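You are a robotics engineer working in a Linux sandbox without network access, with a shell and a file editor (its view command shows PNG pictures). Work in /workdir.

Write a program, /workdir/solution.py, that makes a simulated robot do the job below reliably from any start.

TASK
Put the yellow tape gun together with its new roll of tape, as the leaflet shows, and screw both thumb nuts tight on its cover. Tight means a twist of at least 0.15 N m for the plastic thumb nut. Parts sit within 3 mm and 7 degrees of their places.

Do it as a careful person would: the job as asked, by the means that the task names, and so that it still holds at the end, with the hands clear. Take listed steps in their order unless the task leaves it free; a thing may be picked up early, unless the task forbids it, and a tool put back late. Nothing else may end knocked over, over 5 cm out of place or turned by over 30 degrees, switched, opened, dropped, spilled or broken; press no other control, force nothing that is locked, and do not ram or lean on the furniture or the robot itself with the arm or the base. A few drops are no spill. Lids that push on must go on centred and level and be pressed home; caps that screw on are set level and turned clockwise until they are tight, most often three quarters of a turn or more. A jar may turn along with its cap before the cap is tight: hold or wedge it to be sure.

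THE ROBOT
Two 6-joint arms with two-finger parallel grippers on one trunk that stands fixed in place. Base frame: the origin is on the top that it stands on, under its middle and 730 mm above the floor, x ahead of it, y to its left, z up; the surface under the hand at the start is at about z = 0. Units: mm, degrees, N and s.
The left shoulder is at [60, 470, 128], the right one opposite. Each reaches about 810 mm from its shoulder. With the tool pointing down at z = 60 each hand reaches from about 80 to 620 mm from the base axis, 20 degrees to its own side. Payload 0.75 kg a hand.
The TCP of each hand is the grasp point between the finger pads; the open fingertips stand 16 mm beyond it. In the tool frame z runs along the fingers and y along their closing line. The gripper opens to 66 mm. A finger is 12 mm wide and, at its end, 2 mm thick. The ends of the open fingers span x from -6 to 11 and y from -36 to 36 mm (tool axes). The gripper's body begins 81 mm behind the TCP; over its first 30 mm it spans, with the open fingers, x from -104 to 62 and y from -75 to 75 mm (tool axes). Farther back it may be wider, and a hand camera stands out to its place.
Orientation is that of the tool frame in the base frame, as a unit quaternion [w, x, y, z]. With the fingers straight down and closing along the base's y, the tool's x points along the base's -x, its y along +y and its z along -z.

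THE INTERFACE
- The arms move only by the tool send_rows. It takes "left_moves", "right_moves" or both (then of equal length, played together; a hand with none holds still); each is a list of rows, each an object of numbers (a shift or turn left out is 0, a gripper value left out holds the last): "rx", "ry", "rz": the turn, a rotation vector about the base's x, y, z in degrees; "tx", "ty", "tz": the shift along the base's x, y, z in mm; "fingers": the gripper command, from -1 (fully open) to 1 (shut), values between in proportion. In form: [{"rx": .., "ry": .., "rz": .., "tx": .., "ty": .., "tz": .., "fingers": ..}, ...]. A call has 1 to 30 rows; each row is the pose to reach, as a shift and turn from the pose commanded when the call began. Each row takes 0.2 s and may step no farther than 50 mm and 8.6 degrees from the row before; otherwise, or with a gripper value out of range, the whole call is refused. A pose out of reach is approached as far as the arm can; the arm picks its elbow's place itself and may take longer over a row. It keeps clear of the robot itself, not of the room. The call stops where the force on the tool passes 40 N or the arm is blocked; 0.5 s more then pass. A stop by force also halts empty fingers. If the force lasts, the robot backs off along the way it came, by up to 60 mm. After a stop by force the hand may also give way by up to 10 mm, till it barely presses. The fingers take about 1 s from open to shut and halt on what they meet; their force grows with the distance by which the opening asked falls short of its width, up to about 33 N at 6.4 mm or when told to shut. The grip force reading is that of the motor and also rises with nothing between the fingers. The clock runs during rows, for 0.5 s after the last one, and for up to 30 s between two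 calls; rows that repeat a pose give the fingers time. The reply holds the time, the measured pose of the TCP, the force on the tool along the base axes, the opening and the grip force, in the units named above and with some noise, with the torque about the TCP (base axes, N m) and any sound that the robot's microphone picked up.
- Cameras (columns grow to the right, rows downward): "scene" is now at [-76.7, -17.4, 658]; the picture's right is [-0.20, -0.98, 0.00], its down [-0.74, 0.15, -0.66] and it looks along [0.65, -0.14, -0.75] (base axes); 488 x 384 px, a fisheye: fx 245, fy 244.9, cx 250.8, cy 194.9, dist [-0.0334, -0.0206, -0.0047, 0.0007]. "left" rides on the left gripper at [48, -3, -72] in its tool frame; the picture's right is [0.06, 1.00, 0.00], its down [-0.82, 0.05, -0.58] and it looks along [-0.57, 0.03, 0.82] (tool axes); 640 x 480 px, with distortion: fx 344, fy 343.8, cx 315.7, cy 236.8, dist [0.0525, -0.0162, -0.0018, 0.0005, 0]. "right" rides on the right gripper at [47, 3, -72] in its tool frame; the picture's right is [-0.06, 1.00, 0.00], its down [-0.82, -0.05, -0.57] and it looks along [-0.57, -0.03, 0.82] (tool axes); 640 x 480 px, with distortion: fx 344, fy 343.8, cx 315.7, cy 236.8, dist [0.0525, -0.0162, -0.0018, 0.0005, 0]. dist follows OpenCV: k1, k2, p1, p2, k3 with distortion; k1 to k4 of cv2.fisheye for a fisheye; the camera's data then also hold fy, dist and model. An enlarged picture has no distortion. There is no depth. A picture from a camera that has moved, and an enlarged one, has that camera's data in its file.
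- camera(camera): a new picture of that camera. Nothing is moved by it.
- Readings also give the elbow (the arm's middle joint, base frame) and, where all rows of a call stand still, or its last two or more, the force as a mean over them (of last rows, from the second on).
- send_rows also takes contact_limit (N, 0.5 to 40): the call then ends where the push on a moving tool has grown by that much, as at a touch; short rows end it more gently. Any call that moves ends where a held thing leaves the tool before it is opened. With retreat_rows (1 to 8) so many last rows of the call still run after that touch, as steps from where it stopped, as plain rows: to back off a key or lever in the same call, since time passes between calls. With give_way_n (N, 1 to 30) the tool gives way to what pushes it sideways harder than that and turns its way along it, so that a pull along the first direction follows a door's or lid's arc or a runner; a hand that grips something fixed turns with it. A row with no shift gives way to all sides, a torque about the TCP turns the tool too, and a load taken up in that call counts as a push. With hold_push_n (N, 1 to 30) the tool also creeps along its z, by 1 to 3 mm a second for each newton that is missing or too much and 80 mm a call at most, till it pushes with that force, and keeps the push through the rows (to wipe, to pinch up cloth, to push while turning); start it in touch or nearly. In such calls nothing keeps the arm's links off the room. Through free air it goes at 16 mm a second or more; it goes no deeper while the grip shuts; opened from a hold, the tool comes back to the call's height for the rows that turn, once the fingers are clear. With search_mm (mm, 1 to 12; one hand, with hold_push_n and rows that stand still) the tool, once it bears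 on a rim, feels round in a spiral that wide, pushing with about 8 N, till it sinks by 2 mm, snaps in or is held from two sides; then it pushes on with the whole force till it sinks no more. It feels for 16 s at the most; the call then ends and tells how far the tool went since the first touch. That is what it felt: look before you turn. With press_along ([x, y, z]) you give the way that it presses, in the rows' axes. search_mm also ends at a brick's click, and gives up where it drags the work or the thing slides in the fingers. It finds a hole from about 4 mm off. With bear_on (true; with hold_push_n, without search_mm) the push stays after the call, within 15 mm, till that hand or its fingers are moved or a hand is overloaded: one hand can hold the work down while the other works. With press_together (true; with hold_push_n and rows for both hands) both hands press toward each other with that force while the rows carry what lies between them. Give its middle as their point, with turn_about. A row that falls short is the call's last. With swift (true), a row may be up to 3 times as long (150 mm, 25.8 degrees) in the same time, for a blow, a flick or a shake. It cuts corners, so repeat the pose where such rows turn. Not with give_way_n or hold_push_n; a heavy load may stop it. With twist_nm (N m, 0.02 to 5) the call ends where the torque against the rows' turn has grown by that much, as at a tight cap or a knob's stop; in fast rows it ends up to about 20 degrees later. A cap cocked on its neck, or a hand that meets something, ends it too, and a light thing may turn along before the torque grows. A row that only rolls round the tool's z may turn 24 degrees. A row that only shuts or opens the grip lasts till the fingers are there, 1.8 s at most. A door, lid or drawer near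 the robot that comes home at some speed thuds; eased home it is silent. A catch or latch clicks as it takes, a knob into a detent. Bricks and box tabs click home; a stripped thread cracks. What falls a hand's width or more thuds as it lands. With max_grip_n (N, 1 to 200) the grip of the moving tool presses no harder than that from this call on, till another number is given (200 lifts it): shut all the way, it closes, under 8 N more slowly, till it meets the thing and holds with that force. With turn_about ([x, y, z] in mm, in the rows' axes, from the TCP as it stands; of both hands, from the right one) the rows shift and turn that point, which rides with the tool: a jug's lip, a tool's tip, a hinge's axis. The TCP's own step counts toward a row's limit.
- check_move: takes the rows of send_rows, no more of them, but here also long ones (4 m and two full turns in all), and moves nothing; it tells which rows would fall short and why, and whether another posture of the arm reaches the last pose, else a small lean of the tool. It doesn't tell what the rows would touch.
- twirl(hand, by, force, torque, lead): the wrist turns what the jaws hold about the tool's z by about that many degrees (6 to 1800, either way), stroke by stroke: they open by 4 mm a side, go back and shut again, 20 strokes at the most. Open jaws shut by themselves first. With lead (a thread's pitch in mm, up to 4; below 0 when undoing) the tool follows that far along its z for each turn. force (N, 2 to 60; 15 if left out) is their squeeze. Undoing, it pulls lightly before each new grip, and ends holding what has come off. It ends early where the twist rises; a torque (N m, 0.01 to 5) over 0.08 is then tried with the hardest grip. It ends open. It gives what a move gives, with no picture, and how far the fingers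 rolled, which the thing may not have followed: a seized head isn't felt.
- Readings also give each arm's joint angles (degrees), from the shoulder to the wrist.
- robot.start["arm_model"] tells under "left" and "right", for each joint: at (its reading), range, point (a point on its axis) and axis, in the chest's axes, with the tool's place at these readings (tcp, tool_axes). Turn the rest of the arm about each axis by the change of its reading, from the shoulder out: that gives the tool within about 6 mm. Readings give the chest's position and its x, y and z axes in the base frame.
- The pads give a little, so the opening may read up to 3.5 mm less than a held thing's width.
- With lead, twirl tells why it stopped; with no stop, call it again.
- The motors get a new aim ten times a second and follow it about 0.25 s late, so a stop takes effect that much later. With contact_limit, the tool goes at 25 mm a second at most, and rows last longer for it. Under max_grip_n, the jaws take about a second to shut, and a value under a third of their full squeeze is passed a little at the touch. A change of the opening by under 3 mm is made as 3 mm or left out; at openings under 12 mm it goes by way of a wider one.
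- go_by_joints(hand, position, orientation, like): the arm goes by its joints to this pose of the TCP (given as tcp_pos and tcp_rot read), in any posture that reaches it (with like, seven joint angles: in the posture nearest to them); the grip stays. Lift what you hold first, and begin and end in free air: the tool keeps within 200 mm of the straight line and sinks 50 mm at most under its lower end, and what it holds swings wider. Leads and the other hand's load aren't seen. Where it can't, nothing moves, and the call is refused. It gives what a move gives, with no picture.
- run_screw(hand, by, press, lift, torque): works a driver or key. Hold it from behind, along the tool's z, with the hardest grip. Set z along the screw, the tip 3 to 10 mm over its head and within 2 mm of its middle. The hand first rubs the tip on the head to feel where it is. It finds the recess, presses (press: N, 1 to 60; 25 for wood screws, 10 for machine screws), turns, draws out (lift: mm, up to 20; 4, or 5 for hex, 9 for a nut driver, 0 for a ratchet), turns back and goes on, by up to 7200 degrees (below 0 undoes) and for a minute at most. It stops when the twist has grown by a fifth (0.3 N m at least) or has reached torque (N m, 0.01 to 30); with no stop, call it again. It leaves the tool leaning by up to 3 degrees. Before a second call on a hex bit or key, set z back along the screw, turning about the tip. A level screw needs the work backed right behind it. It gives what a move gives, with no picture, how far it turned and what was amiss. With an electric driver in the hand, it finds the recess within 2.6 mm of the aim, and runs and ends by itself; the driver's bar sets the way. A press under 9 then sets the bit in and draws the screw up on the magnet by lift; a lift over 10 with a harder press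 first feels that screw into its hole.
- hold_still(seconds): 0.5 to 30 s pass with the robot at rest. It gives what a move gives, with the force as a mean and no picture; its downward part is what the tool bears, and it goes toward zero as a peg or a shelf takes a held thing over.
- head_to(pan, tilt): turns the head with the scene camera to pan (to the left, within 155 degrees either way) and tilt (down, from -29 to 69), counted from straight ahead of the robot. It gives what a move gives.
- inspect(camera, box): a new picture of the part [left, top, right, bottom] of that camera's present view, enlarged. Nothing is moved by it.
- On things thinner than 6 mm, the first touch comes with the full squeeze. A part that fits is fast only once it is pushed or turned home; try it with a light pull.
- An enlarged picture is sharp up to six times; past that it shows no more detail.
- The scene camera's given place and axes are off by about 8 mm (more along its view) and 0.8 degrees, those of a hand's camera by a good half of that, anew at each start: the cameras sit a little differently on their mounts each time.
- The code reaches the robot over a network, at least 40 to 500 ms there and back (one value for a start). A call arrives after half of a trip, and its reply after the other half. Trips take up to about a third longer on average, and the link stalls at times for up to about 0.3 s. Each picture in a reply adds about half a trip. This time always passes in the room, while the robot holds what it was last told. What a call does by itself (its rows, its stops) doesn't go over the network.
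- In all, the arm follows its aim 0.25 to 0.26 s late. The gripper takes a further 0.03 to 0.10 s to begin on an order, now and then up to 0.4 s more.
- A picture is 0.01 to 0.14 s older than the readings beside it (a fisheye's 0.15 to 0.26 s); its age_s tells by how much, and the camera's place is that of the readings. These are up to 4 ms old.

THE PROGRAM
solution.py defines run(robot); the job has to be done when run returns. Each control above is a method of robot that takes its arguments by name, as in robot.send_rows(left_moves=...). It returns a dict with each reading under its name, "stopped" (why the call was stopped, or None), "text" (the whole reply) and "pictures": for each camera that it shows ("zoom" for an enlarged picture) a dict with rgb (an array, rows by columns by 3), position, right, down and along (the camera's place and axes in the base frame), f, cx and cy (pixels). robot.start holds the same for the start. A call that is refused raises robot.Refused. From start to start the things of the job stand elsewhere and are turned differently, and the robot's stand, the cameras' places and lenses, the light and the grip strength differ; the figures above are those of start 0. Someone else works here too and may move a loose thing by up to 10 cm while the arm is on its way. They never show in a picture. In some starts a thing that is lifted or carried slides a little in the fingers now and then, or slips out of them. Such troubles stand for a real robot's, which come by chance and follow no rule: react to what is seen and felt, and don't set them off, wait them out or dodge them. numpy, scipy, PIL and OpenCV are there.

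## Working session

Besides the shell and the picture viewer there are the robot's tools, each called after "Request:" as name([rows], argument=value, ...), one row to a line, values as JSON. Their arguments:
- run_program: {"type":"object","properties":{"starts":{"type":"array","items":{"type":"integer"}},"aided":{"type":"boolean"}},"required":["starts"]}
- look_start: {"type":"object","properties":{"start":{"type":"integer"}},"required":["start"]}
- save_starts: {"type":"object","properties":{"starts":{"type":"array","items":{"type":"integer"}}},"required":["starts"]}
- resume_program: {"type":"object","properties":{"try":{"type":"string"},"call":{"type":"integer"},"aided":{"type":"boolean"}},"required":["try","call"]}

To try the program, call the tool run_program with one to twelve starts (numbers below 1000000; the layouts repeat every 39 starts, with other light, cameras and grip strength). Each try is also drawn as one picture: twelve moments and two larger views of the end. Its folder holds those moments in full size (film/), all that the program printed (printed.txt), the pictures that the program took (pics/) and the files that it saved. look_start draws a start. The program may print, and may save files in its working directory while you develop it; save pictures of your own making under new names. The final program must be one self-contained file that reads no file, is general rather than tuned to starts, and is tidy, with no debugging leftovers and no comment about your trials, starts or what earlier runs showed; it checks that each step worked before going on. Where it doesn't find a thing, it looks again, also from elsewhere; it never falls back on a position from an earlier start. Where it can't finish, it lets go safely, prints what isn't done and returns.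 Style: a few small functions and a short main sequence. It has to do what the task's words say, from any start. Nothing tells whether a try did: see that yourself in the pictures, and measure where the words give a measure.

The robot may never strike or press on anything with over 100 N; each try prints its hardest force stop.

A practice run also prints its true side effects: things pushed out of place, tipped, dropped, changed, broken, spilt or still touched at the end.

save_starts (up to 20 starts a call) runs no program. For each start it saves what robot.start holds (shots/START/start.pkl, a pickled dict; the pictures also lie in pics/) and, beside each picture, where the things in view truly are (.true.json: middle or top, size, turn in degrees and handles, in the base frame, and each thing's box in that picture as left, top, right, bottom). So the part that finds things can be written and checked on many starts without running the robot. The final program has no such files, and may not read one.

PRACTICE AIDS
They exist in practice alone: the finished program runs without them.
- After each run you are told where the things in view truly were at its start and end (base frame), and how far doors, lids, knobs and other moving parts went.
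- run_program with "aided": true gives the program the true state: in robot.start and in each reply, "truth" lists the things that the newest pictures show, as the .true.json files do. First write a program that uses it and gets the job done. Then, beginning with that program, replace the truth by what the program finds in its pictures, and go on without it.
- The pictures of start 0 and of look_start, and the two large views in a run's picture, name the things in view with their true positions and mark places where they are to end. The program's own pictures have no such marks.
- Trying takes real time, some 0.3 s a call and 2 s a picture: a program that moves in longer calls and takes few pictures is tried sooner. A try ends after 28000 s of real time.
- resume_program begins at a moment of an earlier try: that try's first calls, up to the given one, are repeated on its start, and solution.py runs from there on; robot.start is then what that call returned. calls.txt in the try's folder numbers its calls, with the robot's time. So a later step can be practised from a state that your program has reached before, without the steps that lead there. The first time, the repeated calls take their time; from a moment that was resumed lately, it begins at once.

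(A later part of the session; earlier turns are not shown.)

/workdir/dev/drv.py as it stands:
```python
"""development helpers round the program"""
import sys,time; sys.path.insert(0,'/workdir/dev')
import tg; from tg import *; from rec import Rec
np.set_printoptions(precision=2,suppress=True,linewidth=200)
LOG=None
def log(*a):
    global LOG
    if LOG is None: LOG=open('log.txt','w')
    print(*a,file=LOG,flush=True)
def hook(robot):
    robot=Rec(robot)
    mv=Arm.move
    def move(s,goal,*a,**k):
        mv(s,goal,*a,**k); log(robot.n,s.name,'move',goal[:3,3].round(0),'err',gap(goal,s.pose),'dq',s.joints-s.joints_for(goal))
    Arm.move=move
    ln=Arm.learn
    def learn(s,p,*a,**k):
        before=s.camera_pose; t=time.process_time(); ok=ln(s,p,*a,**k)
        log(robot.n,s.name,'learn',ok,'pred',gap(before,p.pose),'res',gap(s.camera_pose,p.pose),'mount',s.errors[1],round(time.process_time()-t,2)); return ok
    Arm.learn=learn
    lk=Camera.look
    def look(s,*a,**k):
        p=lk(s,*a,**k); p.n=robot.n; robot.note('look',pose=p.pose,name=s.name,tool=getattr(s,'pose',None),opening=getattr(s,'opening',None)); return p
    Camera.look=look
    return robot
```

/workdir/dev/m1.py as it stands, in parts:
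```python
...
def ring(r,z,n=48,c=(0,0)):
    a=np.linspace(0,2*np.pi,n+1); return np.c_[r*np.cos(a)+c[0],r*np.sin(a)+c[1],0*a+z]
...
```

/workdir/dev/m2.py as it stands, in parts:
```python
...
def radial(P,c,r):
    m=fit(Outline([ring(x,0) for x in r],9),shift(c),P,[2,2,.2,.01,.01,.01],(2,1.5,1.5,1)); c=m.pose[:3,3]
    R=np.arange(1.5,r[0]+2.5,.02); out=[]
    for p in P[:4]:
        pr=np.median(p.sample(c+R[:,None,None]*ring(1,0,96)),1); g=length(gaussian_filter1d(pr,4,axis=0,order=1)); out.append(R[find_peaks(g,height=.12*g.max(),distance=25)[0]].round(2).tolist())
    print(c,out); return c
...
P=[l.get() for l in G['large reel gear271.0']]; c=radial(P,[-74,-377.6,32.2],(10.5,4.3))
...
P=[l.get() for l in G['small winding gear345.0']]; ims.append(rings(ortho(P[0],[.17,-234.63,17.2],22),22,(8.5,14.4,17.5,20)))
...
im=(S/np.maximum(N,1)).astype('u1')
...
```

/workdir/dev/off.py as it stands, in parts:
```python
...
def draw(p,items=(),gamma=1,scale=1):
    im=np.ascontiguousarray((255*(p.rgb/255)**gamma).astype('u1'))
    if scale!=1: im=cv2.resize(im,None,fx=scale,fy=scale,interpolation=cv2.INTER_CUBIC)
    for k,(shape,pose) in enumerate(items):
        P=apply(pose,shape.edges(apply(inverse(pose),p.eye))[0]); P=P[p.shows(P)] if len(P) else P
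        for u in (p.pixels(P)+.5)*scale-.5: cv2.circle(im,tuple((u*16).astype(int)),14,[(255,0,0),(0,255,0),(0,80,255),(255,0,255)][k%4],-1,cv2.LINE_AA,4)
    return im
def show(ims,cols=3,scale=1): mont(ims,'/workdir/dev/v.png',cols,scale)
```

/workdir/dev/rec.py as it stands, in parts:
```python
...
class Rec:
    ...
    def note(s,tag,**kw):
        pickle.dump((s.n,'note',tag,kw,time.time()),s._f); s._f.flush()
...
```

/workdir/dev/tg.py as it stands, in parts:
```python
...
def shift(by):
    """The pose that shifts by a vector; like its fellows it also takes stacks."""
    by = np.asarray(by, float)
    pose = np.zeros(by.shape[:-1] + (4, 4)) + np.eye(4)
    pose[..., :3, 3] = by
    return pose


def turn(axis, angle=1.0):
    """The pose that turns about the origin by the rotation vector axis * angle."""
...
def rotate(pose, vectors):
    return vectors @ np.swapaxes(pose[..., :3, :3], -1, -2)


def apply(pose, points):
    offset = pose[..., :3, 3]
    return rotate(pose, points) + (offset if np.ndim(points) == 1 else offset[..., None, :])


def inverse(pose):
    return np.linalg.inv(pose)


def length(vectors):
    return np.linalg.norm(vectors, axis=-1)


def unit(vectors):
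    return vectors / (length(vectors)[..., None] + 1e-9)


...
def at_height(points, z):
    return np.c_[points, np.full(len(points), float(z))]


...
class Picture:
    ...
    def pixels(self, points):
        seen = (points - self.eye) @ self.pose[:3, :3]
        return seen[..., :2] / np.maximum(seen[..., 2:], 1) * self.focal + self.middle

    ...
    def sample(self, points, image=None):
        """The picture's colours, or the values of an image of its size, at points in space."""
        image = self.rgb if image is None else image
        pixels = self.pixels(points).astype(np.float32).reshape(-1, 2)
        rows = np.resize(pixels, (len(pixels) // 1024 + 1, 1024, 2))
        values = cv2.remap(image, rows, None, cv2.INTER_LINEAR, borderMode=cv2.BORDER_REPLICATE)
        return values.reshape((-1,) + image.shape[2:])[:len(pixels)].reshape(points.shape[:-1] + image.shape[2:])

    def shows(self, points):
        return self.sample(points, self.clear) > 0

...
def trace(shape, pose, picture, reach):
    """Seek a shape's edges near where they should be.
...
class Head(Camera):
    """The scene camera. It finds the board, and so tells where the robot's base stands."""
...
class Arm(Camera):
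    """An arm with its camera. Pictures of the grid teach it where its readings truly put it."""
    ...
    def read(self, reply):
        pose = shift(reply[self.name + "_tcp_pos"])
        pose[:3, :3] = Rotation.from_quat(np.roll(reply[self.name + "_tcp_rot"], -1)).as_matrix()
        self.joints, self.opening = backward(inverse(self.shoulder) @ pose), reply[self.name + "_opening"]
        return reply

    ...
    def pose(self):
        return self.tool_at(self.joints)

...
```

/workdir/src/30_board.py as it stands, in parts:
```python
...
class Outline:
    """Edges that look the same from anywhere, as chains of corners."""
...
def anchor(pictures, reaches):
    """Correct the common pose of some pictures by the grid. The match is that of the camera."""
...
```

View /workdir/dev/v.png

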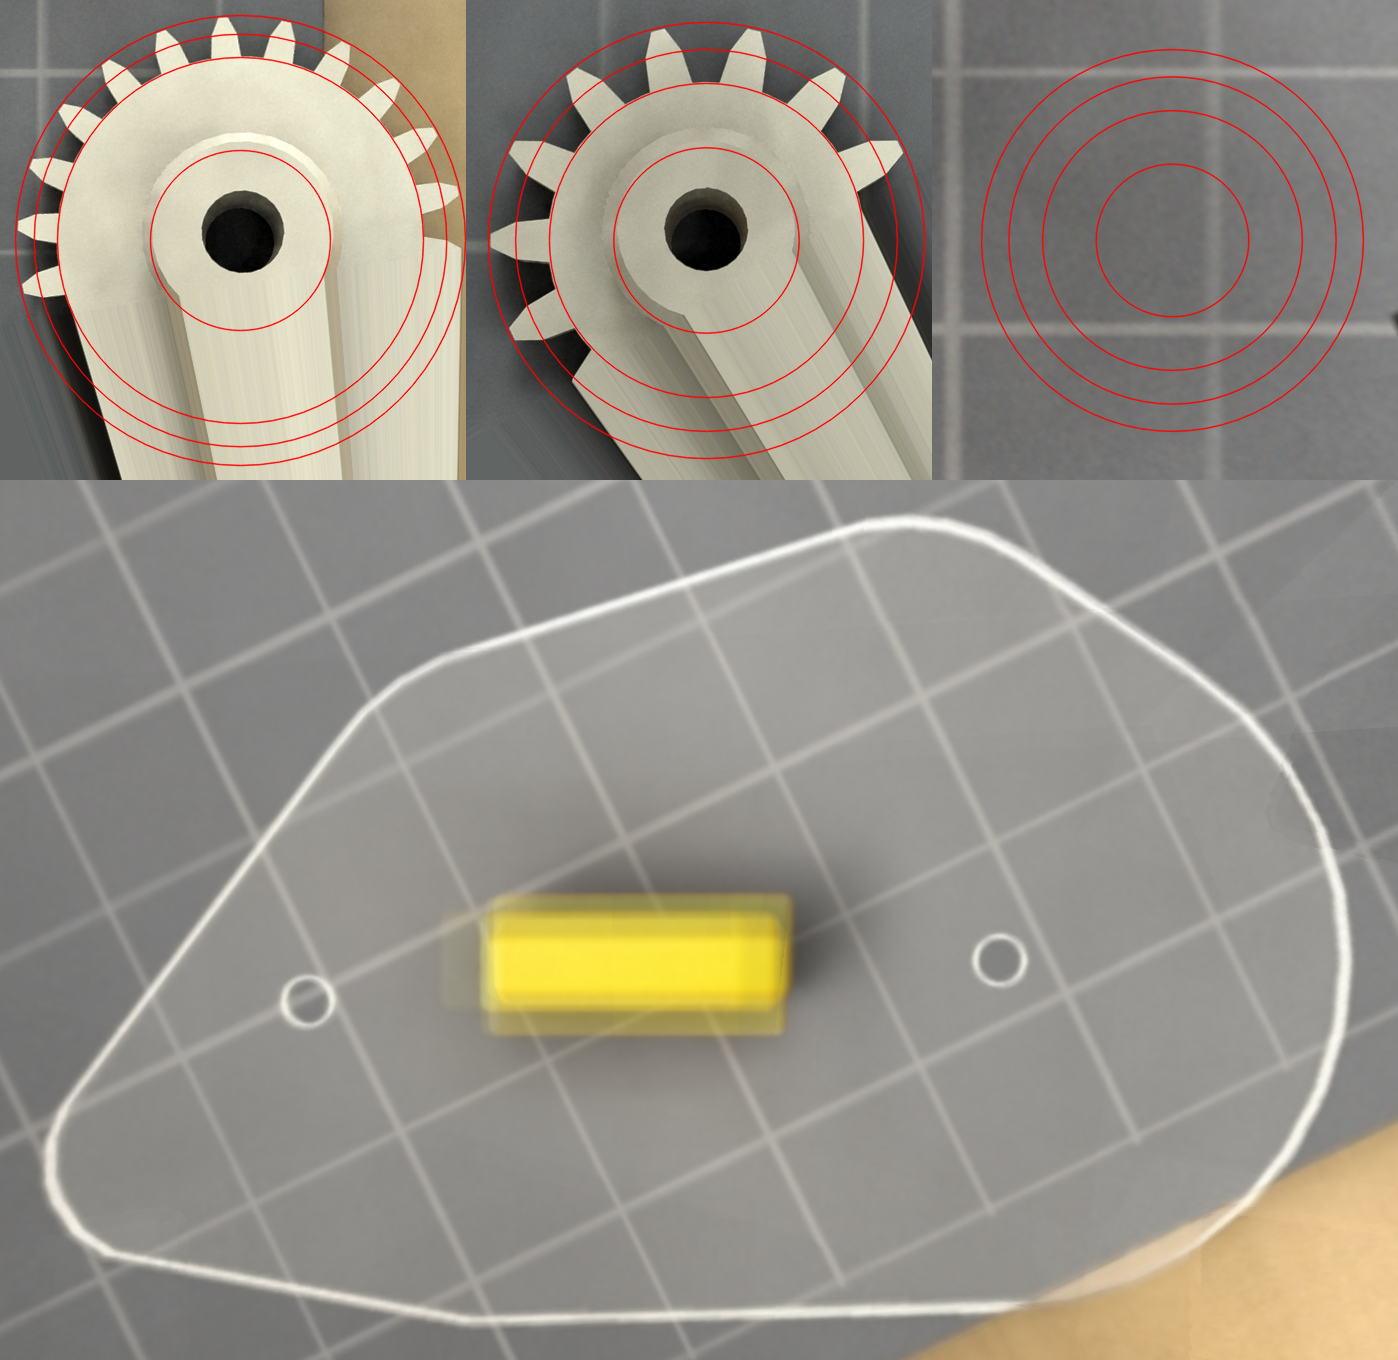

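```bash
cd /workdir; cat > dev/m3.py <<'E'
exec(open('/workdir/dev/m2.py').read().split('ims=[]')[0])
c=np.array([-107.7,-2.7,32.2]); P=sorted([l for l in A if l.name=='right' and l.n<122],key=lambda l:length(l.pose[:3,3]-c)); P=[p for p in (l.get() for l in P[:14]) if p.shows(c+ring(15,-8)).all()]
for p in P: anchor([p],(6,2,1,.6))
c=radial(P,c,(5.5,3.3))
ims=[draw(p,[(Outline([ring(7,-15),ring(7,-2),ring(5.6,0)],2),shift(c))],scale=4) for p in P[:3]]
ims=[im[max(0,int(u[1]*4-150)):,max(0,int(u[0]*4-200)):][:300,:400] for im,u in zip(ims,[p.pixels(c) for p in P])]
ls=G['tape gun cover340.0']; P=[l.get() for l in ls]
def scan(p,pose,a,b):
    t=np.arange(0,length(b-a),.02); W=apply(pose,a+t[:,None]*unit(b-a)); g=length(gaussian_filter1d(p.sample(W),8,axis=0,order=1))*p.shows(W); return (t[find_peaks(g,height=.25*g.max()+1e-9,distance=25)[0]]+a@unit(b-a)).round(2)
NOSE=[[12.4,126],[8.2,127.8],[0.7,127.8],[-4.1,124.8],[-8.3,118.8]]
out=np.r_[RIM[1:-1],NOSE,RIM[1:2]]
def band(profiles, spacing):
    light = gaussian_filter1d(np.log(profiles.mean(2) + 12), max(1.2, 0.6 / spacing), axis=1)
    before, after = (np.roll(light, side * max(4, round(2.5 / spacing)), 1) for side in (1, -1))
    return light - (before + after) / 2
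class Band(Lines): strength=staticmethod(band); margin=3.5; smear=(-2,0,2)
sh=Band([at_height(out,1.5),ring(3.75,1.5,16,(35.18,-14.67)),ring(3.75,1.5,16,(29.19,89.34))],4)
T=shift([-5,316,11.2])@turn(Z,154)@shift([45,-6,0])@turn(Z,90)@shift([-35.18,14.67,0])
m=fit(sh,T,P,[2]*6,(2,1,1)); print(gap(T,m.pose),m.share); T=m.pose
R={}
for p in P:
    pts,pl,_=trace(sh,T,p,1.5); 
    for a,b in zip(pts,pl):
        i=length(sh.points-a).argmin(); n=rotate(T,np.cross(sh.tangents[i],Z)); R.setdefault(i,[]).append(-(b[:3]@apply(T,a)+b[3])/(b[:3]@n))
print(np.array([np.median(R.get(i,[9])) for i in range(len(sh.points))]).round(1))
for i in (0,1,3,4,7,8,11):
    p=P[i]; print(apply(inverse(T),p.eye).round(),scan(p,T,np.array([22,38,15.3]),np.array([46,38,15.3])),scan(p,T,np.array([34,10,15.3]),np.array([34,66,15.3])))
box=lambda a,b,z:np.array([[a,b,z],[-a,b,z],[-a,-b,z],[a,-b,z],[a,b,z]],float)
ims+=[cv2.resize(draw(P[i],[(sh,T),(Outline([box(6,20,z)+[35.2,39.3,0] for z in (3,16)],2),T)]),(400,300)) for i in (3,7,11)]
show(ims,3,1.2)
E
python3 dev/m3.py
```

```text
[-107.73   -2.76   32.14] [[3.22, 5.62, 7.46], [3.22, 5.78, 7.26, 7.82], [3.26, 5.5], [3.22, 5.56, 6.58, 7.34]]
[-0.08  0.06 -0.32 -0.13 -0.14  0.07] 0.7277542372881356
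[-0.1 -0.3 -0.2 -0.2 -0.3 -0.2 -0.1  0.1 -0.1 -0.   0.1  0.  -0.   0.   0.1  0.   0.1  0.   0.1 -0.   0.  -0.6 -1.1 -1.4  9.  -1.6 -1.3 -1.2 -0.8 -0.6 -0.1  0.2  0.2 -0.1 -0.  -0.1 -0.3 -0.5  0.2
 -0.  -0.2 -0.1 -0.1 -0.1 -0.1 -0.1 -0.1 -0.1 -0.1 -0.1  0.1  0.  -0.   0.1  0.1  0.1  0.1  0.  -0.1 -0.2 -0.1  0.  -0.   0.1 -0.1  0.1  0.   0.2  0.   0.  -0.   0.1  0.1  0.1  0.   0.   0.1  0.
  0.  -0.  -0.   0.   0.  -0.  -0.  -0.  -0.1 -0.1 -0.   0.1 -0.2 -0.1 -0.  -0.1 -0.1  0.2 -0.   0.1  0.1  0.2  0.2  0.1  0.2  0.3  0.3  0.2  0.4  0.1  0.1  0.2 -0.  -0.2  0.3  0.4  0.2 -0.   0.1
  0.2  0.2  0.1  0.1  0.2  0.  -0.  -0.2  0.1 -0.3 -0.2 -0.  -0.   0.1  0.2  0.1  0.2  0.3  0.1  0.2  0.2  0.1 -0.  -0.1  0.   0.1  0.1  0.2  0.3  0.1 -0.1 -0.1 -0.   0.1  0.1  0.3  0.  -0.   0.3
  0.2  0.1  0.2 -0.1]
[ 38.  12. 230.] [28.3  41.36 42.26] [18.12 18.98 19.76 59.2  60.36]
[ 38.  12. 230.] [28.38 41.58 42.34] [18.04 18.92 19.62 59.18 60.3 ]
[ 29. -36. 163.] [27.72 28.6  40.68 41.74] [14.66 19.08 19.84 60.28]
[ -3.  48. 211.] [26.7  28.4  41.42 42.22] [18.72 59.2  60.5 ]
[ 14.  40. 141.] [26.6  27.1  28.36 41.34 42.04] [18.66 59.28 60.38]
[ 90.  33. 215.] [28.2  41.92 44.6 ] [18.68 19.48 58.96 60.28]
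[ 68.  31. 142.] [28.3  41.3  41.98 44.22] [18.76 59.08 60.18]
```

View /workdir/dev/v.png

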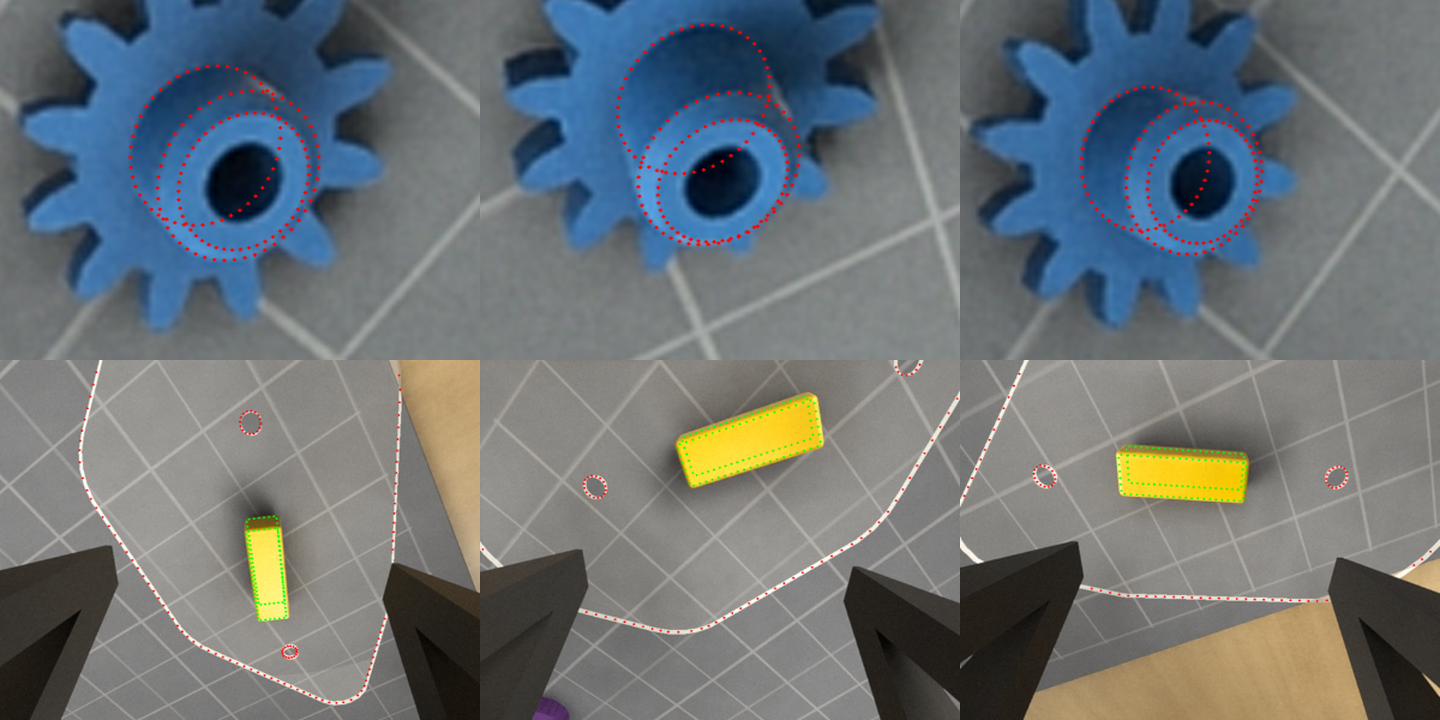

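```bash
cd /workdir
cat > solution.py <<'E'
import sys; sys.path.insert(0,'/workdir/dev')
from drv import *
def run(robot):
    robot=hook(robot)
    arms=[Arm(robot,n) for n in('left','right')]
    head=Head(robot)
    truth=robot.camera(camera='scene')['truth']; robot.note('tag',what=dict(name='tiles',truth=truth))
    for x,y in product((-200,70),(-390,-130,130,390)): head.look(np.array([x,y,10.]),160)
    B=np.array([t for t in truth if 'board' in t['name']][0]['centre'])*[1,1,0]
    for t in truth:
        if any(k in t['name'] for k in('gear','roll','spool','guard','cover','nut')):
            robot.note('tag',what=dict(t,B=B)); head.look(t['centre']-B,125 if 'cover' in t['name'] else 60)
E
```

```text
(no output)
```

Request:
run_program(starts=[39,40,43,44,49,55,61,66,68,71,72,76], aided=true)

```text
start 39: the program crashed; ended at 8 s after 18 calls; force stops 0; side effects: none; picture: runs/013_start39/film.png
truly, at the start (base frame, mm): large reel gear middle [232.0, -475.0, 20.0], turned -119.0 degrees; idler gear middle [160.0, -243.0, 11.0], turned -3.0 degrees; small winding gear middle [340.0, -467.0, 22.0], turned 64.0 degrees; adhesive tape roll middle [314.0, -373.0, 17.0], turned -20.0 degrees; take-up spool middle [465.0, -400.0, 18.0], turned 125.0 degrees; nose roller middle [285.0, -75.0, 21.0], turned 110.0 degrees; reel guard middle [166.0, -55.0, 9.0], turned -102.0 degrees; tape gun cover middle [440.0, 252.0, 19.0], turned 147.0 degrees; plastic thumb nut middle [281.0, 89.0, 16.0], turned 127.0 degrees; plastic thumb nut middle [232.0, 96.0, 16.0], turned -38.0 degrees; wooden stamp middle [290.0, 670.0, 11.0], turned -82.0 degrees; box leaflet middle [518.0, 830.0, 133.0], turned -90.0 degrees; white tray middle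 [230.0, -680.0, 14.0], turned -90.0 degrees; tape gun body middle [386.0, -92.0, 30.0], turned -90.0 degrees
truly, at the end (base frame, mm): large reel gear middle [232.0, -475.0, 20.0], turned -119.0 degrees; idler gear middle [160.0, -243.0, 11.0], turned -3.0 degrees; small winding gear middle [340.0, -467.0, 22.0], turned 64.0 degrees; adhesive tape roll middle [314.0, -373.0, 17.0], turned -20.0 degrees; take-up spool middle [465.0, -400.0, 18.0], turned 125.0 degrees; nose roller middle [285.0, -75.0, 21.0], turned 110.0 degrees; reel guard middle [166.0, -55.0, 9.0], turned -102.0 degrees; tape gun cover middle [440.0, 252.0, 19.0], turned 147.0 degrees; plastic thumb nut middle [281.0, 89.0, 16.0], turned 127.0 degrees; plastic thumb nut middle [232.0, 96.0, 16.0], turned -38.0 degrees; wooden stamp middle [290.0, 670.0, 11.0], turned -82.0 degrees; white tray middle [230.0, -680.0, 14.0], turned -90.0 degrees; paint pot middle [60.0, -690.0, 24.0], turned -90.0 degrees; tape gun body middle [386.0, -92.0, 30.0], turned -90.0 degrees; box leaflet middle [518.0, 830.0, 133.0], turned -90.0 degrees
Traceback (most recent call last):
  File "solution.py", line 9, in run
    B=np.array([t for t in truth if 'board' in t['name']][0]['centre'])*[1,1,0]
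               ~~~~~~~~~~~~~~~~~~~~~~~~~~~~~~~~~~~~~~~~~~^^^
IndexError: list index out of range

start 40: the program crashed; ended at 9 s after 18 calls; force stops 0; side effects: none; picture: runs/013_start40/film.png
truly, at the start (base frame, mm): large reel gear middle [265.0, -463.0, 22.0], turned 33.0 degrees; idler gear middle [171.0, -320.0, 16.0], turned 28.0 degrees; small winding gear middle [343.0, -349.0, 22.0], turned 91.0 degrees; adhesive tape roll middle [450.0, -388.0, 17.0], turned -105.0 degrees; take-up spool middle [419.0, -479.0, 14.0], turned -4.0 degrees; nose roller middle [278.0, 140.0, 21.0], turned -128.0 degrees; reel guard middle [210.0, 225.0, 20.0], turned 61.0 degrees; tape gun cover middle [413.0, 278.0, 19.0], turned -154.0 degrees; plastic thumb nut middle [148.0, 102.0, 5.0], turned -15.0 degrees; plastic thumb nut middle [148.0, -178.0, 5.0], turned -170.0 degrees; wooden stamp middle [290.0, 670.0, 11.0], turned -82.0 degrees; white tray middle [230.0, -680.0, 14.0], turned -90.0 degrees; box leaflet middle [518.0, 830.0, 133.0], turned -90.0 degrees; paint pot middle [60.0, -690.0, 24.0], turned -90.0 degrees; tape gun body middle [386.0, -92.0, 30.0], turned -90.0 degrees
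truly, at the end (base frame, mm): large reel gear middle [265.0, -463.0, 22.0], turned 33.0 degrees; idler gear middle [171.0, -320.0, 16.0], turned 28.0 degrees; small winding gear middle [343.0, -349.0, 22.0], turned 91.0 degrees; adhesive tape roll middle [450.0, -388.0, 17.0], turned -105.0 degrees; take-up spool middle [419.0, -479.0, 14.0], turned -4.0 degrees; nose roller middle [278.0, 140.0, 21.0], turned -128.0 degrees; reel guard middle [210.0, 225.0, 20.0], turned 61.0 degrees; tape gun cover middle [413.0, 278.0, 19.0], turned -154.0 degrees; plastic thumb nut middle [148.0, 102.0, 5.0], turned -15.0 degrees; plastic thumb nut middle [148.0, -178.0, 5.0], turned -170.0 degrees; wooden stamp middle [290.0, 670.0, 11.0], turned -82.0 degrees; white tray middle [230.0, -680.0, 14.0], turned -90.0 degrees; paint pot middle [60.0, -690.0, 24.0], turned -90.0 degrees; tape gun body middle [386.0, -92.0, 30.0], turned -90.0 degrees; box leaflet middle [518.0, 830.0, 133.0], turned -90.0 degrees
Traceback (most recent call last):
  File "solution.py", line 9, in run
    B=np.array([t for t in truth if 'board' in t['name']][0]['centre'])*[1,1,0]
               ~~~~~~~~~~~~~~~~~~~~~~~~~~~~~~~~~~~~~~~~~~^^^
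IndexError: list index out of range

start 43: the program crashed; ended at 9 s after 18 calls; force stops 0; side effects: none; picture: runs/013_start43/film.png
truly, at the start (base frame, mm): large reel gear middle [161.0, -240.0, 16.0], turned 107.0 degrees; idler gear middle [182.0, -326.0, 18.0], turned 132.0 degrees; small winding gear middle [330.0, -414.0, 22.0], turned -97.0 degrees; adhesive tape roll middle [456.0, -398.0, 17.0], turned -56.0 degrees; take-up spool middle [407.0, -317.0, 18.0], turned 29.0 degrees; guide roller middle [247.0, 8.0, 21.0], turned 70.0 degrees; nose roller middle [175.0, 38.0, 10.0], turned 119.0 degrees; reel guard middle [197.0, -163.0, 20.0], turned 106.0 degrees; tape gun cover middle [341.0, 190.0, 19.0], turned 16.0 degrees; plastic thumb nut middle [145.0, -171.0, 5.0], turned -6.0 degrees; plastic thumb nut middle [279.0, 52.0, 16.0], turned 69.0 degrees; grey project board middle [345.0, -80.0, 13.0], turned -90.0 degrees; tape gun body middle [386.0, -92.0, 30.0], turned -90.0 degrees; tape gun leaflet middle [613.0, -59.0, 133.0], turned -90.0 degrees
truly, at the end (base frame, mm): large reel gear middle [161.0, -240.0, 16.0], turned 107.0 degrees; idler gear middle [182.0, -326.0, 18.0], turned 132.0 degrees; small winding gear middle [330.0, -414.0, 22.0], turned -97.0 degrees; adhesive tape roll middle [456.0, -398.0, 17.0], turned -56.0 degrees; take-up spool middle [407.0, -317.0, 18.0], turned 29.0 degrees; guide roller middle [247.0, 8.0, 21.0], turned 70.0 degrees; nose roller middle [175.0, 38.0, 10.0], turned 119.0 degrees; reel guard middle [197.0, -163.0, 20.0], turned 106.0 degrees; tape gun cover middle [341.0, 190.0, 19.0], turned 16.0 degrees; plastic thumb nut middle [145.0, -171.0, 5.0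], turned -6.0 degrees; plastic thumb nut middle [279.0, 52.0, 16.0], turned 69.0 degrees; wooden stamp middle [290.0, 670.0, 11.0], turned -82.0 degrees; white tray middle [230.0, -680.0, 14.0], turned -90.0 degrees; paint pot middle [60.0, -690.0, 24.0], turned -90.0 degrees; tape gun body middle [386.0, -92.0, 30.0], turned -90.0 degrees; box leaflet middle [518.0, 830.0, 133.0], turned -90.0 degrees
Traceback (most recent call last):
  File "solution.py", line 9, in run
    B=np.array([t for t in truth if 'board' in t['name']][0]['centre'])*[1,1,0]
               ~~~~~~~~~~~~~~~~~~~~~~~~~~~~~~~~~~~~~~~~~~^^^
IndexError: list index out of range

start 44: the program crashed; ended at 9 s after 18 calls; force stops 0; side effects: none; picture: runs/013_start44/film.png
truly, at the start (base frame, mm): large reel gear middle [258.0, -134.0, 22.0], turned -43.0 degrees; idler gear middle [151.0, -248.0, 11.0], turned -164.0 degrees; small winding gear middle [328.0, -418.0, 22.0], turned -146.0 degrees; adhesive tape roll middle [516.0, -318.0, 13.0], turned 117.0 degrees; take-up spool middle [457.0, -412.0, 18.0], turned -144.0 degrees; nose roller middle [246.0, -26.0, 21.0], turned 113.0 degrees; reel guard middle [174.0, -108.0, 7.0], turned 113.0 degrees; tape gun cover middle [391.0, 241.0, 19.0], turned -90.0 degrees; plastic thumb nut middle [77.0, 116.0, 5.0], turned 141.0 degrees; plastic thumb nut middle [193.0, -22.0, 16.0], turned 124.0 degrees; grey project board middle [345.0, -30.0, 13.0], turned -90.0 degrees; tape gun body middle [386.0, -42.0, 30.0], turned -90.0 degrees; tape gun leaflet middle [613.0, 28.0, 133.0], turned -90.0 degrees
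truly, at the end (base frame, mm): large reel gear middle [258.0, -134.0, 22.0], turned -43.0 degrees; idler gear middle [151.0, -248.0, 11.0], turned -164.0 degrees; small winding gear middle [328.0, -418.0, 22.0], turned -146.0 degrees; adhesive tape roll middle [516.0, -318.0, 13.0], turned 117.0 degrees; take-up spool middle [457.0, -412.0, 18.0], turned -144.0 degrees; nose roller middle [246.0, -26.0, 21.0], turned 113.0 degrees; reel guard middle [174.0, -108.0, 7.0], turned 113.0 degrees; tape gun cover middle [391.0, 241.0, 19.0], turned -90.0 degrees; plastic thumb nut middle [77.0, 116.0, 5.0], turned 141.0 degrees; plastic thumb nut middle [193.0, -22.0, 16.0], turned 124.0 degrees; white tray middle [230.0, -630.0, 14.0], turned -90.0 degrees; wooden stamp middle [290.0, 720.0, 11.0], turned -82.0 degrees; paint pot middle [60.0, -640.0, 24.0], turned -90.0 degrees
Traceback (most recent call last):
  File "solution.py", line 9, in run
    B=np.array([t for t in truth if 'board' in t['name']][0]['centre'])*[1,1,0]
               ~~~~~~~~~~~~~~~~~~~~~~~~~~~~~~~~~~~~~~~~~~^^^
IndexError: list index out of range

start 49: the program ran to its end; ended at 16 s after 28 calls; force stops 0; side effects: none; picture: runs/013_start49/film.png
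truly, at the start (base frame, mm): large reel gear middle [195.0, -259.0, 22.0], turned 175.0 degrees; idler gear middle [227.0, -355.0, 22.0], turned -46.0 degrees; small winding gear middle [358.0, -477.0, 22.0], turned 93.0 degrees; adhesive tape roll middle [438.0, -473.0, 17.0], turned 146.0 degrees; take-up spool middle [490.0, -552.0, 18.0], turned -150.0 degrees; nose roller middle [166.0, 23.0, 10.0], turned 90.0 degrees; reel guard middle [166.0, -89.0, 7.0], turned 109.0 degrees; tape gun cover middle [395.0, 117.0, 19.0], turned 118.0 degrees; plastic thumb nut middle [110.0, 71.0, 5.0], turned 5.0 degrees; plastic thumb nut middle [265.0, 165.0, 16.0], turned 169.0 degrees; wooden stamp middle [290.0, 570.0, 11.0], turned -82.0 degrees; box leaflet middle [518.0, 730.0, 133.0], turned -90.0 degrees; tape gun body middle [386.0, -192.0, 30.0], turned -90.0 degrees; grey project board middle [345.0, -180.0, 13.0], turned -90.0 degrees
truly, at the end (base frame, mm): large reel gear middle [195.0, -259.0, 22.0], turned 175.0 degrees; idler gear middle [227.0, -355.0, 22.0], turned -46.0 degrees; small winding gear middle [358.0, -477.0, 22.0], turned 93.0 degrees; adhesive tape roll middle [438.0, -473.0, 17.0], turned 146.0 degrees; take-up spool middle [490.0, -552.0, 18.0], turned -150.0 degrees; nose roller middle [166.0, 23.0, 10.0], turned 90.0 degrees; reel guard middle [166.0, -89.0, 7.0], turned 109.0 degrees; tape gun cover middle [395.0, 117.0, 19.0], turned 118.0 degrees; plastic thumb nut middle [110.0, 71.0, 5.0], turned 5.0 degrees; plastic thumb nut middle [265.0, 165.0, 16.0], turned 169.0 degrees; wooden stamp middle [290.0, 570.0, 11.0], turned -82.0 degrees; tape gun body middle [386.0, -192.0, 30.0], turned -90.0 degrees; box leaflet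 middle [518.0, 730.0, 133.0], turned -90.0 degrees; grey project board middle [345.0, -180.0, 13.0], turned -90.0 degrees; white tray middle [230.0, -780.0, 14.0], turned -90.0 degrees; tape gun leaflet middle [610.0, -180.0, 133.0], turned -90.0 degrees

start 55: the program crashed; ended at 13 s after 18 calls; force stops 0; side effects: none; picture: runs/013_start55/film.png
truly, at the start (base frame, mm): large reel gear middle [161.0, -224.0, 16.0], turned -55.0 degrees; idler gear middle [183.0, -392.0, 19.0], turned 63.0 degrees; small winding gear middle [329.0, -459.0, 22.0], turned -133.0 degrees; adhesive tape roll middle [449.0, -367.0, 17.0], turned 151.0 degrees; take-up spool middle [291.0, -376.0, 18.0], turned 177.0 degrees; nose roller middle [282.0, 22.0, 21.0], turned -84.0 degrees; reel guard middle [153.0, -127.0, 9.0], turned 103.0 degrees; tape gun cover middle [353.0, 198.0, 19.0], turned 14.0 degrees; plastic thumb nut middle [65.0, -75.0, 5.0], turned 149.0 degrees; plastic thumb nut middle [146.0, 198.0, 5.0], turned -149.0 degrees; grey project board middle [345.0, -80.0, 13.0], turned -90.0 degrees; tape gun body middle [386.0, -92.0, 30.0], turned -90.0 degrees; tape gun leaflet middle [617.0, -60.0, 133.0], turned -90.0 degrees; white tray middle [230.0, -680.0, 14.0], turned -90.0 degrees
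truly, at the end (base frame, mm): large reel gear middle [161.0, -224.0, 16.0], turned -55.0 degrees; idler gear middle [183.0, -392.0, 19.0], turned 63.0 degrees; small winding gear middle [329.0, -459.0, 22.0], turned -133.0 degrees; adhesive tape roll middle [449.0, -367.0, 17.0], turned 151.0 degrees; take-up spool middle [291.0, -376.0, 18.0], turned 177.0 degrees; nose roller middle [282.0, 22.0, 21.0], turned -84.0 degrees; reel guard middle [153.0, -127.0, 9.0], turned 103.0 degrees; tape gun cover middle [353.0, 198.0, 19.0], turned 14.0 degrees; plastic thumb nut middle [65.0, -75.0, 5.0], turned 149.0 degrees; plastic thumb nut middle [146.0, 198.0, 5.0], turned -149.0 degrees; wooden stamp middle [290.0, 670.0, 11.0], turned -82.0 degrees; white tray middle [230.0, -680.0, 14.0], turned -90.0 degrees; paint pot middle [60.0, -690.0, 24.0], turned -90.0 degrees; tape gun body middle [386.0, -92.0, 30.0], turned -90.0 degrees; box leaflet middle [519.0, 830.0, 133.0], turned -90.0 degrees
Traceback (most recent call last):
  File "solution.py", line 9, in run
    B=np.array([t for t in truth if 'board' in t['name']][0]['centre'])*[1,1,0]
               ~~~~~~~~~~~~~~~~~~~~~~~~~~~~~~~~~~~~~~~~~~^^^
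IndexError: list index out of range

start 61: the program ran to its end; ended at 9 s after 28 calls; force stops 0; side effects: none; picture: runs/013_start61/film.png
truly, at the start (base frame, mm): large reel gear middle [213.0, -512.0, 22.0], turned -98.0 degrees; idler gear middle [284.0, -517.0, 22.0], turned -92.0 degrees; small winding gear middle [348.0, -447.0, 22.0], turned -174.0 degrees; adhesive tape roll middle [494.0, -489.0, 17.0], turned -8.0 degrees; take-up spool middle [509.0, -401.0, 13.0], turned -158.0 degrees; nose roller middle [234.0, -256.0, 21.0], turned 125.0 degrees; reel guard middle [258.0, 12.0, 20.0], turned 69.0 degrees; tape gun cover middle [391.0, 141.0, 19.0], turned -90.0 degrees; plastic thumb nut middle [125.0, -142.0, 5.0], turned 175.0 degrees; plastic thumb nut middle [68.0, 133.0, 5.0], turned -148.0 degrees; wooden stamp middle [290.0, 620.0, 11.0], turned -82.0 degrees; tape gun body middle [386.0, -142.0, 30.0], turned -90.0 degrees; grey project board middle [345.0, -130.0, 13.0], turned -90.0 degrees; box leaflet middle [518.0, 780.0, 133.0], turned -90.0 degrees
truly, at the end (base frame, mm): large reel gear middle [213.0, -512.0, 22.0], turned -98.0 degrees; idler gear middle [284.0, -517.0, 22.0], turned -92.0 degrees; small winding gear middle [348.0, -447.0, 22.0], turned -174.0 degrees; adhesive tape roll middle [494.0, -489.0, 17.0], turned -8.0 degrees; take-up spool middle [509.0, -401.0, 13.0], turned -158.0 degrees; nose roller middle [234.0, -256.0, 21.0], turned 125.0 degrees; reel guard middle [258.0, 12.0, 20.0], turned 69.0 degrees; tape gun cover middle [391.0, 141.0, 19.0], turned -90.0 degrees; plastic thumb nut middle [125.0, -142.0, 5.0], turned 175.0 degrees; plastic thumb nut middle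 [68.0, 133.0, 5.0], turned -148.0 degrees; wooden stamp middle [290.0, 620.0, 11.0], turned -82.0 degrees; white tray middle [230.0, -730.0, 14.0], turned -90.0 degrees; tape gun body middle [386.0, -142.0, 30.0], turned -90.0 degrees; box leaflet middle [518.0, 780.0, 133.0], turned -90.0 degrees; grey project board middle [345.0, -130.0, 13.0], turned -90.0 degrees

start 66: the program ran to its end; ended at 12 s after 28 calls; force stops 0; side effects: none; picture: runs/013_start66/film.png
truly, at the start (base frame, mm): large reel gear middle [245.0, -357.0, 22.0], turned 115.0 degrees; idler gear middle [274.0, -121.0, 22.0], turned -173.0 degrees; small winding gear middle [351.0, -388.0, 22.0], turned 11.0 degrees; adhesive tape roll middle [483.0, -514.0, 17.0], turned -91.0 degrees; take-up spool middle [485.0, -431.0, 18.0], turned 154.0 degrees; nose roller middle [158.0, -381.0, 10.0], turned -44.0 degrees; reel guard middle [237.0, 88.0, 20.0], turned 176.0 degrees; tape gun cover middle [391.0, 141.0, 19.0], turned -90.0 degrees; plastic thumb nut middle [175.0, -155.0, 5.0], turned 168.0 degrees; plastic thumb nut middle [221.0, 202.0, 16.0], turned -114.0 degrees; wooden stamp middle [290.0, 620.0, 11.0], turned -82.0 degrees; tape gun body middle [386.0, -142.0, 30.0], turned -90.0 degrees; grey project board middle [345.0, -130.0, 13.0], turned -90.0 degrees; box leaflet middle [518.0, 780.0, 133.0], turned -90.0 degrees; tape gun leaflet middle [616.0, -111.0, 133.0], turned -90.0 degrees
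truly, at the end (base frame, mm): large reel gear middle [245.0, -357.0, 22.0], turned 115.0 degrees; idler gear middle [274.0, -121.0, 22.0], turned -173.0 degrees; small winding gear middle [351.0, -388.0, 22.0], turned 11.0 degrees; adhesive tape roll middle [483.0, -514.0, 17.0], turned -91.0 degrees; take-up spool middle [485.0, -431.0, 18.0], turned 154.0 degrees; nose roller middle [158.0, -381.0, 10.0], turned -44.0 degrees; reel guard middle [237.0, 88.0, 20.0], turned 176.0 degrees; tape gun cover middle [391.0, 141.0, 19.0], turned -90.0 degrees; plastic thumb nut middle [175.0, -155.0, 5.0], turned 168.0 degrees; plastic thumb nut middle [221.0, 202.0, 16.0], turned -114.0 degrees; wooden stamp middle [290.0, 620.0, 11.0], turned -82.0 degrees; white tray middle [230.0, -730.0, 14.0], turned -90.0 degrees; tape gun body middle [386.0, -142.0, 30.0], turned -90.0 degrees; box leaflet middle [518.0, 780.0, 133.0], turned -90.0 degrees; grey project board middle [345.0, -130.0, 13.0], turned -90.0 degrees

start 68: the program crashed; ended at 11 s after 18 calls; force stops 0; side effects: none; picture: runs/013_start68/film.png
truly, at the start (base frame, mm): large reel gear middle [255.0, -326.0, 22.0], turned -60.0 degrees; idler gear middle [171.0, -285.0, 16.0], turned 36.0 degrees; small winding gear middle [385.0, -345.0, 22.0], turned 42.0 degrees; adhesive tape roll middle [514.0, -416.0, 14.0], turned 38.0 degrees; take-up spool middle [391.0, -481.0, 13.0], turned 6.0 degrees; nose roller middle [171.0, -234.0, 10.0], turned 92.0 degrees; reel guard middle [206.0, 19.0, 20.0], turned 146.0 degrees; tape gun cover middle [326.0, 229.0, 19.0], turned -50.0 degrees; plastic thumb nut middle [121.0, -15.0, 5.0], turned -19.0 degrees; plastic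 thumb nut middle [177.0, -30.0, 5.0], turned 74.0 degrees; grey project board middle [345.0, -80.0, 13.0], turned -90.0 degrees; tape gun body middle [386.0, -92.0, 30.0], turned -90.0 degrees; tape gun leaflet middle [610.0, -80.0, 133.0], turned -90.0 degrees; white tray middle [230.0, -680.0, 14.0], turned -90.0 degrees
truly, at the end (base frame, mm): large reel gear middle [255.0, -326.0, 22.0], turned -60.0 degrees; idler gear middle [171.0, -285.0, 16.0], turned 36.0 degrees; small winding gear middle [385.0, -345.0, 22.0], turned 42.0 degrees; adhesive tape roll middle [514.0, -416.0, 14.0], turned 38.0 degrees; take-up spool middle [391.0, -481.0, 13.0], turned 6.0 degrees; nose roller middle [171.0, -234.0, 10.0], turned 92.0 degrees; reel guard middle [206.0, 19.0, 20.0], turned 146.0 degrees; tape gun cover middle [326.0, 229.0, 19.0], turned -50.0 degrees; plastic thumb nut middle [121.0, -15.0, 5.0], turned -19.0 degrees; plastic thumb nut middle [177.0, -30.0, 5.0], turned 74.0 degrees; wooden stamp middle [290.0, 670.0, 11.0], turned -82.0 degrees; white tray middle [230.0, -680.0, 14.0], turned -90.0 degrees; paint pot middle [60.0, -690.0, 24.0], turned -90.0 degrees; tape gun body middle [386.0, -92.0, 30.0], turned -90.0 degrees; box leaflet middle [518.0, 830.0, 133.0], turned -90.0 degrees
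Traceback (most recent call last):
  File "solution.py", line 9, in run
    B=np.array([t for t in truth if 'board' in t['name']][0]['centre'])*[1,1,0]
               ~~~~~~~~~~~~~~~~~~~~~~~~~~~~~~~~~~~~~~~~~~^^^
IndexError: list index out of range

start 71: the program crashed; ended at 20 s after 17 calls; force stops 0; side effects: none; picture: runs/013_start71/film.png
truly, at the start (base frame, mm): large reel gear middle [217.0, -348.0, 22.0], turned -176.0 degrees; idler gear middle [183.0, -67.0, 19.0], turned -67.0 degrees; small winding gear middle [465.0, -342.0, 22.0], turned -131.0 degrees; adhesive tape roll middle [397.0, -481.0, 14.0], turned -143.0 degrees; take-up spool middle [484.0, -425.0, 18.0], turned -100.0 degrees; guide roller middle [267.0, -45.0, 21.0], turned 130.0 degrees; nose roller middle [170.0, 105.0, 10.0], turned 98.0 degrees; reel guard middle [290.0, 27.0, 20.0], turned -179.0 degrees; tape gun cover middle [398.0, 254.0, 19.0], turned 27.0 degrees; plastic thumb nut middle [104.0, 26.0, 5.0], turned -5.0 degrees; plastic thumb nut middle [205.0, 217.0, 16.0], turned 115.0 degrees; grey project board middle [345.0, -80.0, 13.0], turned -90.0 degrees; tape gun body middle [386.0, -92.0, 30.0], turned -90.0 degrees; tape gun leaflet middle [614.0, -85.0, 133.0], turned -90.0 degrees
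truly, at the end (base frame, mm): large reel gear middle [217.0, -348.0, 22.0], turned -176.0 degrees; idler gear middle [183.0, -67.0, 19.0], turned -67.0 degrees; small winding gear middle [465.0, -342.0, 22.0], turned -131.0 degrees; adhesive tape roll middle [397.0, -481.0, 14.0], turned -143.0 degrees; take-up spool middle [484.0, -425.0, 18.0], turned -100.0 degrees; guide roller middle [267.0, -45.0, 21.0], turned 130.0 degrees; nose roller middle [170.0, 105.0, 10.0], turned 98.0 degrees; reel guard middle [290.0, 27.0, 20.0], turned -179.0 degrees; tape gun cover middle [398.0, 254.0, 19.0], turned 27.0 degrees; plastic thumb nut middle [104.0, 26.0, 5.0], turned -5.0 degrees; plastic thumb nut middle [205.0, 217.0, 16.0], turned 115.0 degrees; wooden stamp middle [290.0, 670.0, 11.0], turned -82.0 degrees; white tray middle [230.0, -680.0, 14.0], turned -90.0 degrees; paint pot middle [60.0, -690.0, 24.0], turned -90.0 degrees; tape gun body middle [386.0, -92.0, 30.0], turned -90.0 degrees; box leaflet middle [519.0, 830.0, 133.0], turned -90.0 degrees
Traceback (most recent call last):
  File "solution.py", line 6, in run
    head=Head(robot)
  File "/workdir/dev/tg.py", line 380, in __init__
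    raise Trouble("the gun's body on its board is not in sight")
tg.Trouble: the gun's body on its board is not in sight

start 72: the program crashed; ended at 12 s after 18 calls; force stops 0; side effects: none; picture: runs/013_start72/film.png
truly, at the start (base frame, mm): large reel gear middle [184.0, -340.0, 20.0], turned -130.0 degrees; idler gear middle [225.0, -238.0, 22.0], turned -45.0 degrees; small winding gear middle [384.0, -358.0, 22.0], turned -113.0 degrees; adhesive tape roll middle [505.0, -431.0, 16.0], turned 14.0 degrees; take-up spool middle [292.0, -466.0, 18.0], turned 172.0 degrees; nose roller middle [208.0, 121.0, 21.0], turned -171.0 degrees; reel guard middle [168.0, -67.0, 9.0], turned 65.0 degrees; tape gun cover middle [382.0, 227.0, 19.0], turned 76.0 degrees; plastic thumb nut middle [285.0, -74.0, 16.0], turned -8.0 degrees; plastic thumb nut middle [196.0, 168.0, 16.0], turned -91.0 degrees; wooden stamp middle [290.0, 670.0, 11.0], turned -82.0 degrees; tape gun body middle [386.0, -92.0, 30.0], turned -90.0 degrees; grey project board middle [345.0, -80.0, 13.0], turned -90.0 degrees; box leaflet middle [519.0, 830.0, 133.0], turned -90.0 degrees; tape gun leaflet middle [610.0, -80.0, 133.0], turned -90.0 degrees
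truly, at the end (base frame, mm): large reel gear middle [184.0, -340.0, 20.0], turned -130.0 degrees; idler gear middle [225.0, -238.0, 22.0], turned -45.0 degrees; small winding gear middle [384.0, -358.0, 22.0], turned -113.0 degrees; adhesive tape roll middle [505.0, -431.0, 16.0], turned 14.0 degrees; take-up spool middle [292.0, -466.0, 18.0], turned 172.0 degrees; nose roller middle [208.0, 121.0, 21.0], turned -171.0 degrees; reel guard middle [168.0, -67.0, 9.0], turned 65.0 degrees; tape gun cover middle [382.0, 227.0, 19.0], turned 76.0 degrees; plastic thumb nut middle [196.0, 168.0, 16.0], turned -91.0 degrees; wooden stamp middle [290.0, 670.0, 11.0], turned -82.0 degrees; white tray middle [230.0, -680.0, 14.0], turned -90.0 degrees; paint pot middle [60.0, -690.0, 24.0], turned -90.0 degrees; tape gun body middle [386.0, -92.0, 30.0], turned -90.0 degrees; box leaflet middle [519.0, 830.0, 133.0], turned -90.0 degrees
Traceback (most recent call last):
  File "solution.py", line 9, in run
    B=np.array([t for t in truth if 'board' in t['name']][0]['centre'])*[1,1,0]
               ~~~~~~~~~~~~~~~~~~~~~~~~~~~~~~~~~~~~~~~~~~^^^
IndexError: list index out of range

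start 76: the program crashed; ended at 10 s after 18 calls; force stops 0; side effects: none; picture: runs/013_start76/film.png
truly, at the start (base frame, mm): large reel gear middle [281.0, -126.0, 22.0], turned -3.0 degrees; idler gear middle [208.0, -251.0, 22.0], turned -100.0 degrees; small winding gear middle [326.0, -476.0, 20.0], turned -162.0 degrees; adhesive tape roll middle [370.0, -393.0, 17.0], turned 57.0 degrees; take-up spool middle [489.0, -346.0, 18.0], turned 60.0 degrees; nose roller middle [200.0, -441.0, 21.0], turned -91.0 degrees; reel guard middle [162.0, 125.0, 7.0], turned -136.0 degrees; tape gun cover middle [412.0, 262.0, 19.0], turned -114.0 degrees; plastic thumb nut middle [173.0, -113.0, 5.0], turned 21.0 degrees; plastic thumb nut middle [275.0, 221.0, 16.0], turned -37.0 degrees; grey project board middle [345.0, -80.0, 13.0], turned -90.0 degrees; tape gun body middle [386.0, -92.0, 30.0], turned -90.0 degrees; tape gun leaflet middle [610.0, -80.0, 133.0], turned -90.0 degrees
truly, at the end (base frame, mm): large reel gear middle [281.0, -126.0, 22.0], turned -3.0 degrees; idler gear middle [208.0, -251.0, 22.0], turned -100.0 degrees; small winding gear middle [326.0, -476.0, 20.0], turned -162.0 degrees; adhesive tape roll middle [370.0, -393.0, 17.0], turned 57.0 degrees; take-up spool middle [489.0, -346.0, 18.0], turned 60.0 degrees; nose roller middle [200.0, -441.0, 21.0], turned -91.0 degrees; reel guard middle [162.0, 125.0, 7.0], turned -136.0 degrees; tape gun cover middle [412.0, 262.0, 19.0], turned -114.0 degrees; plastic thumb nut middle [173.0, -113.0, 5.0], turned 21.0 degrees; plastic thumb nut middle [275.0, 221.0, 16.0], turned -37.0 degrees; wooden stamp middle [290.0, 670.0, 11.0], turned -82.0 degrees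; white tray middle [230.0, -680.0, 14.0], turned -90.0 degrees; paint pot middle [60.0, -690.0, 24.0], turned -90.0 degrees; tape gun body middle [386.0, -92.0, 30.0], turned -90.0 degrees; box leaflet middle [519.0, 830.0, 133.0], turned -90.0 degrees
Traceback (most recent call last):
  File "solution.py", line 9, in run
    B=np.array([t for t in truth if 'board' in t['name']][0]['centre'])*[1,1,0]
               ~~~~~~~~~~~~~~~~~~~~~~~~~~~~~~~~~~~~~~~~~~^^^
IndexError: list index out of range
```

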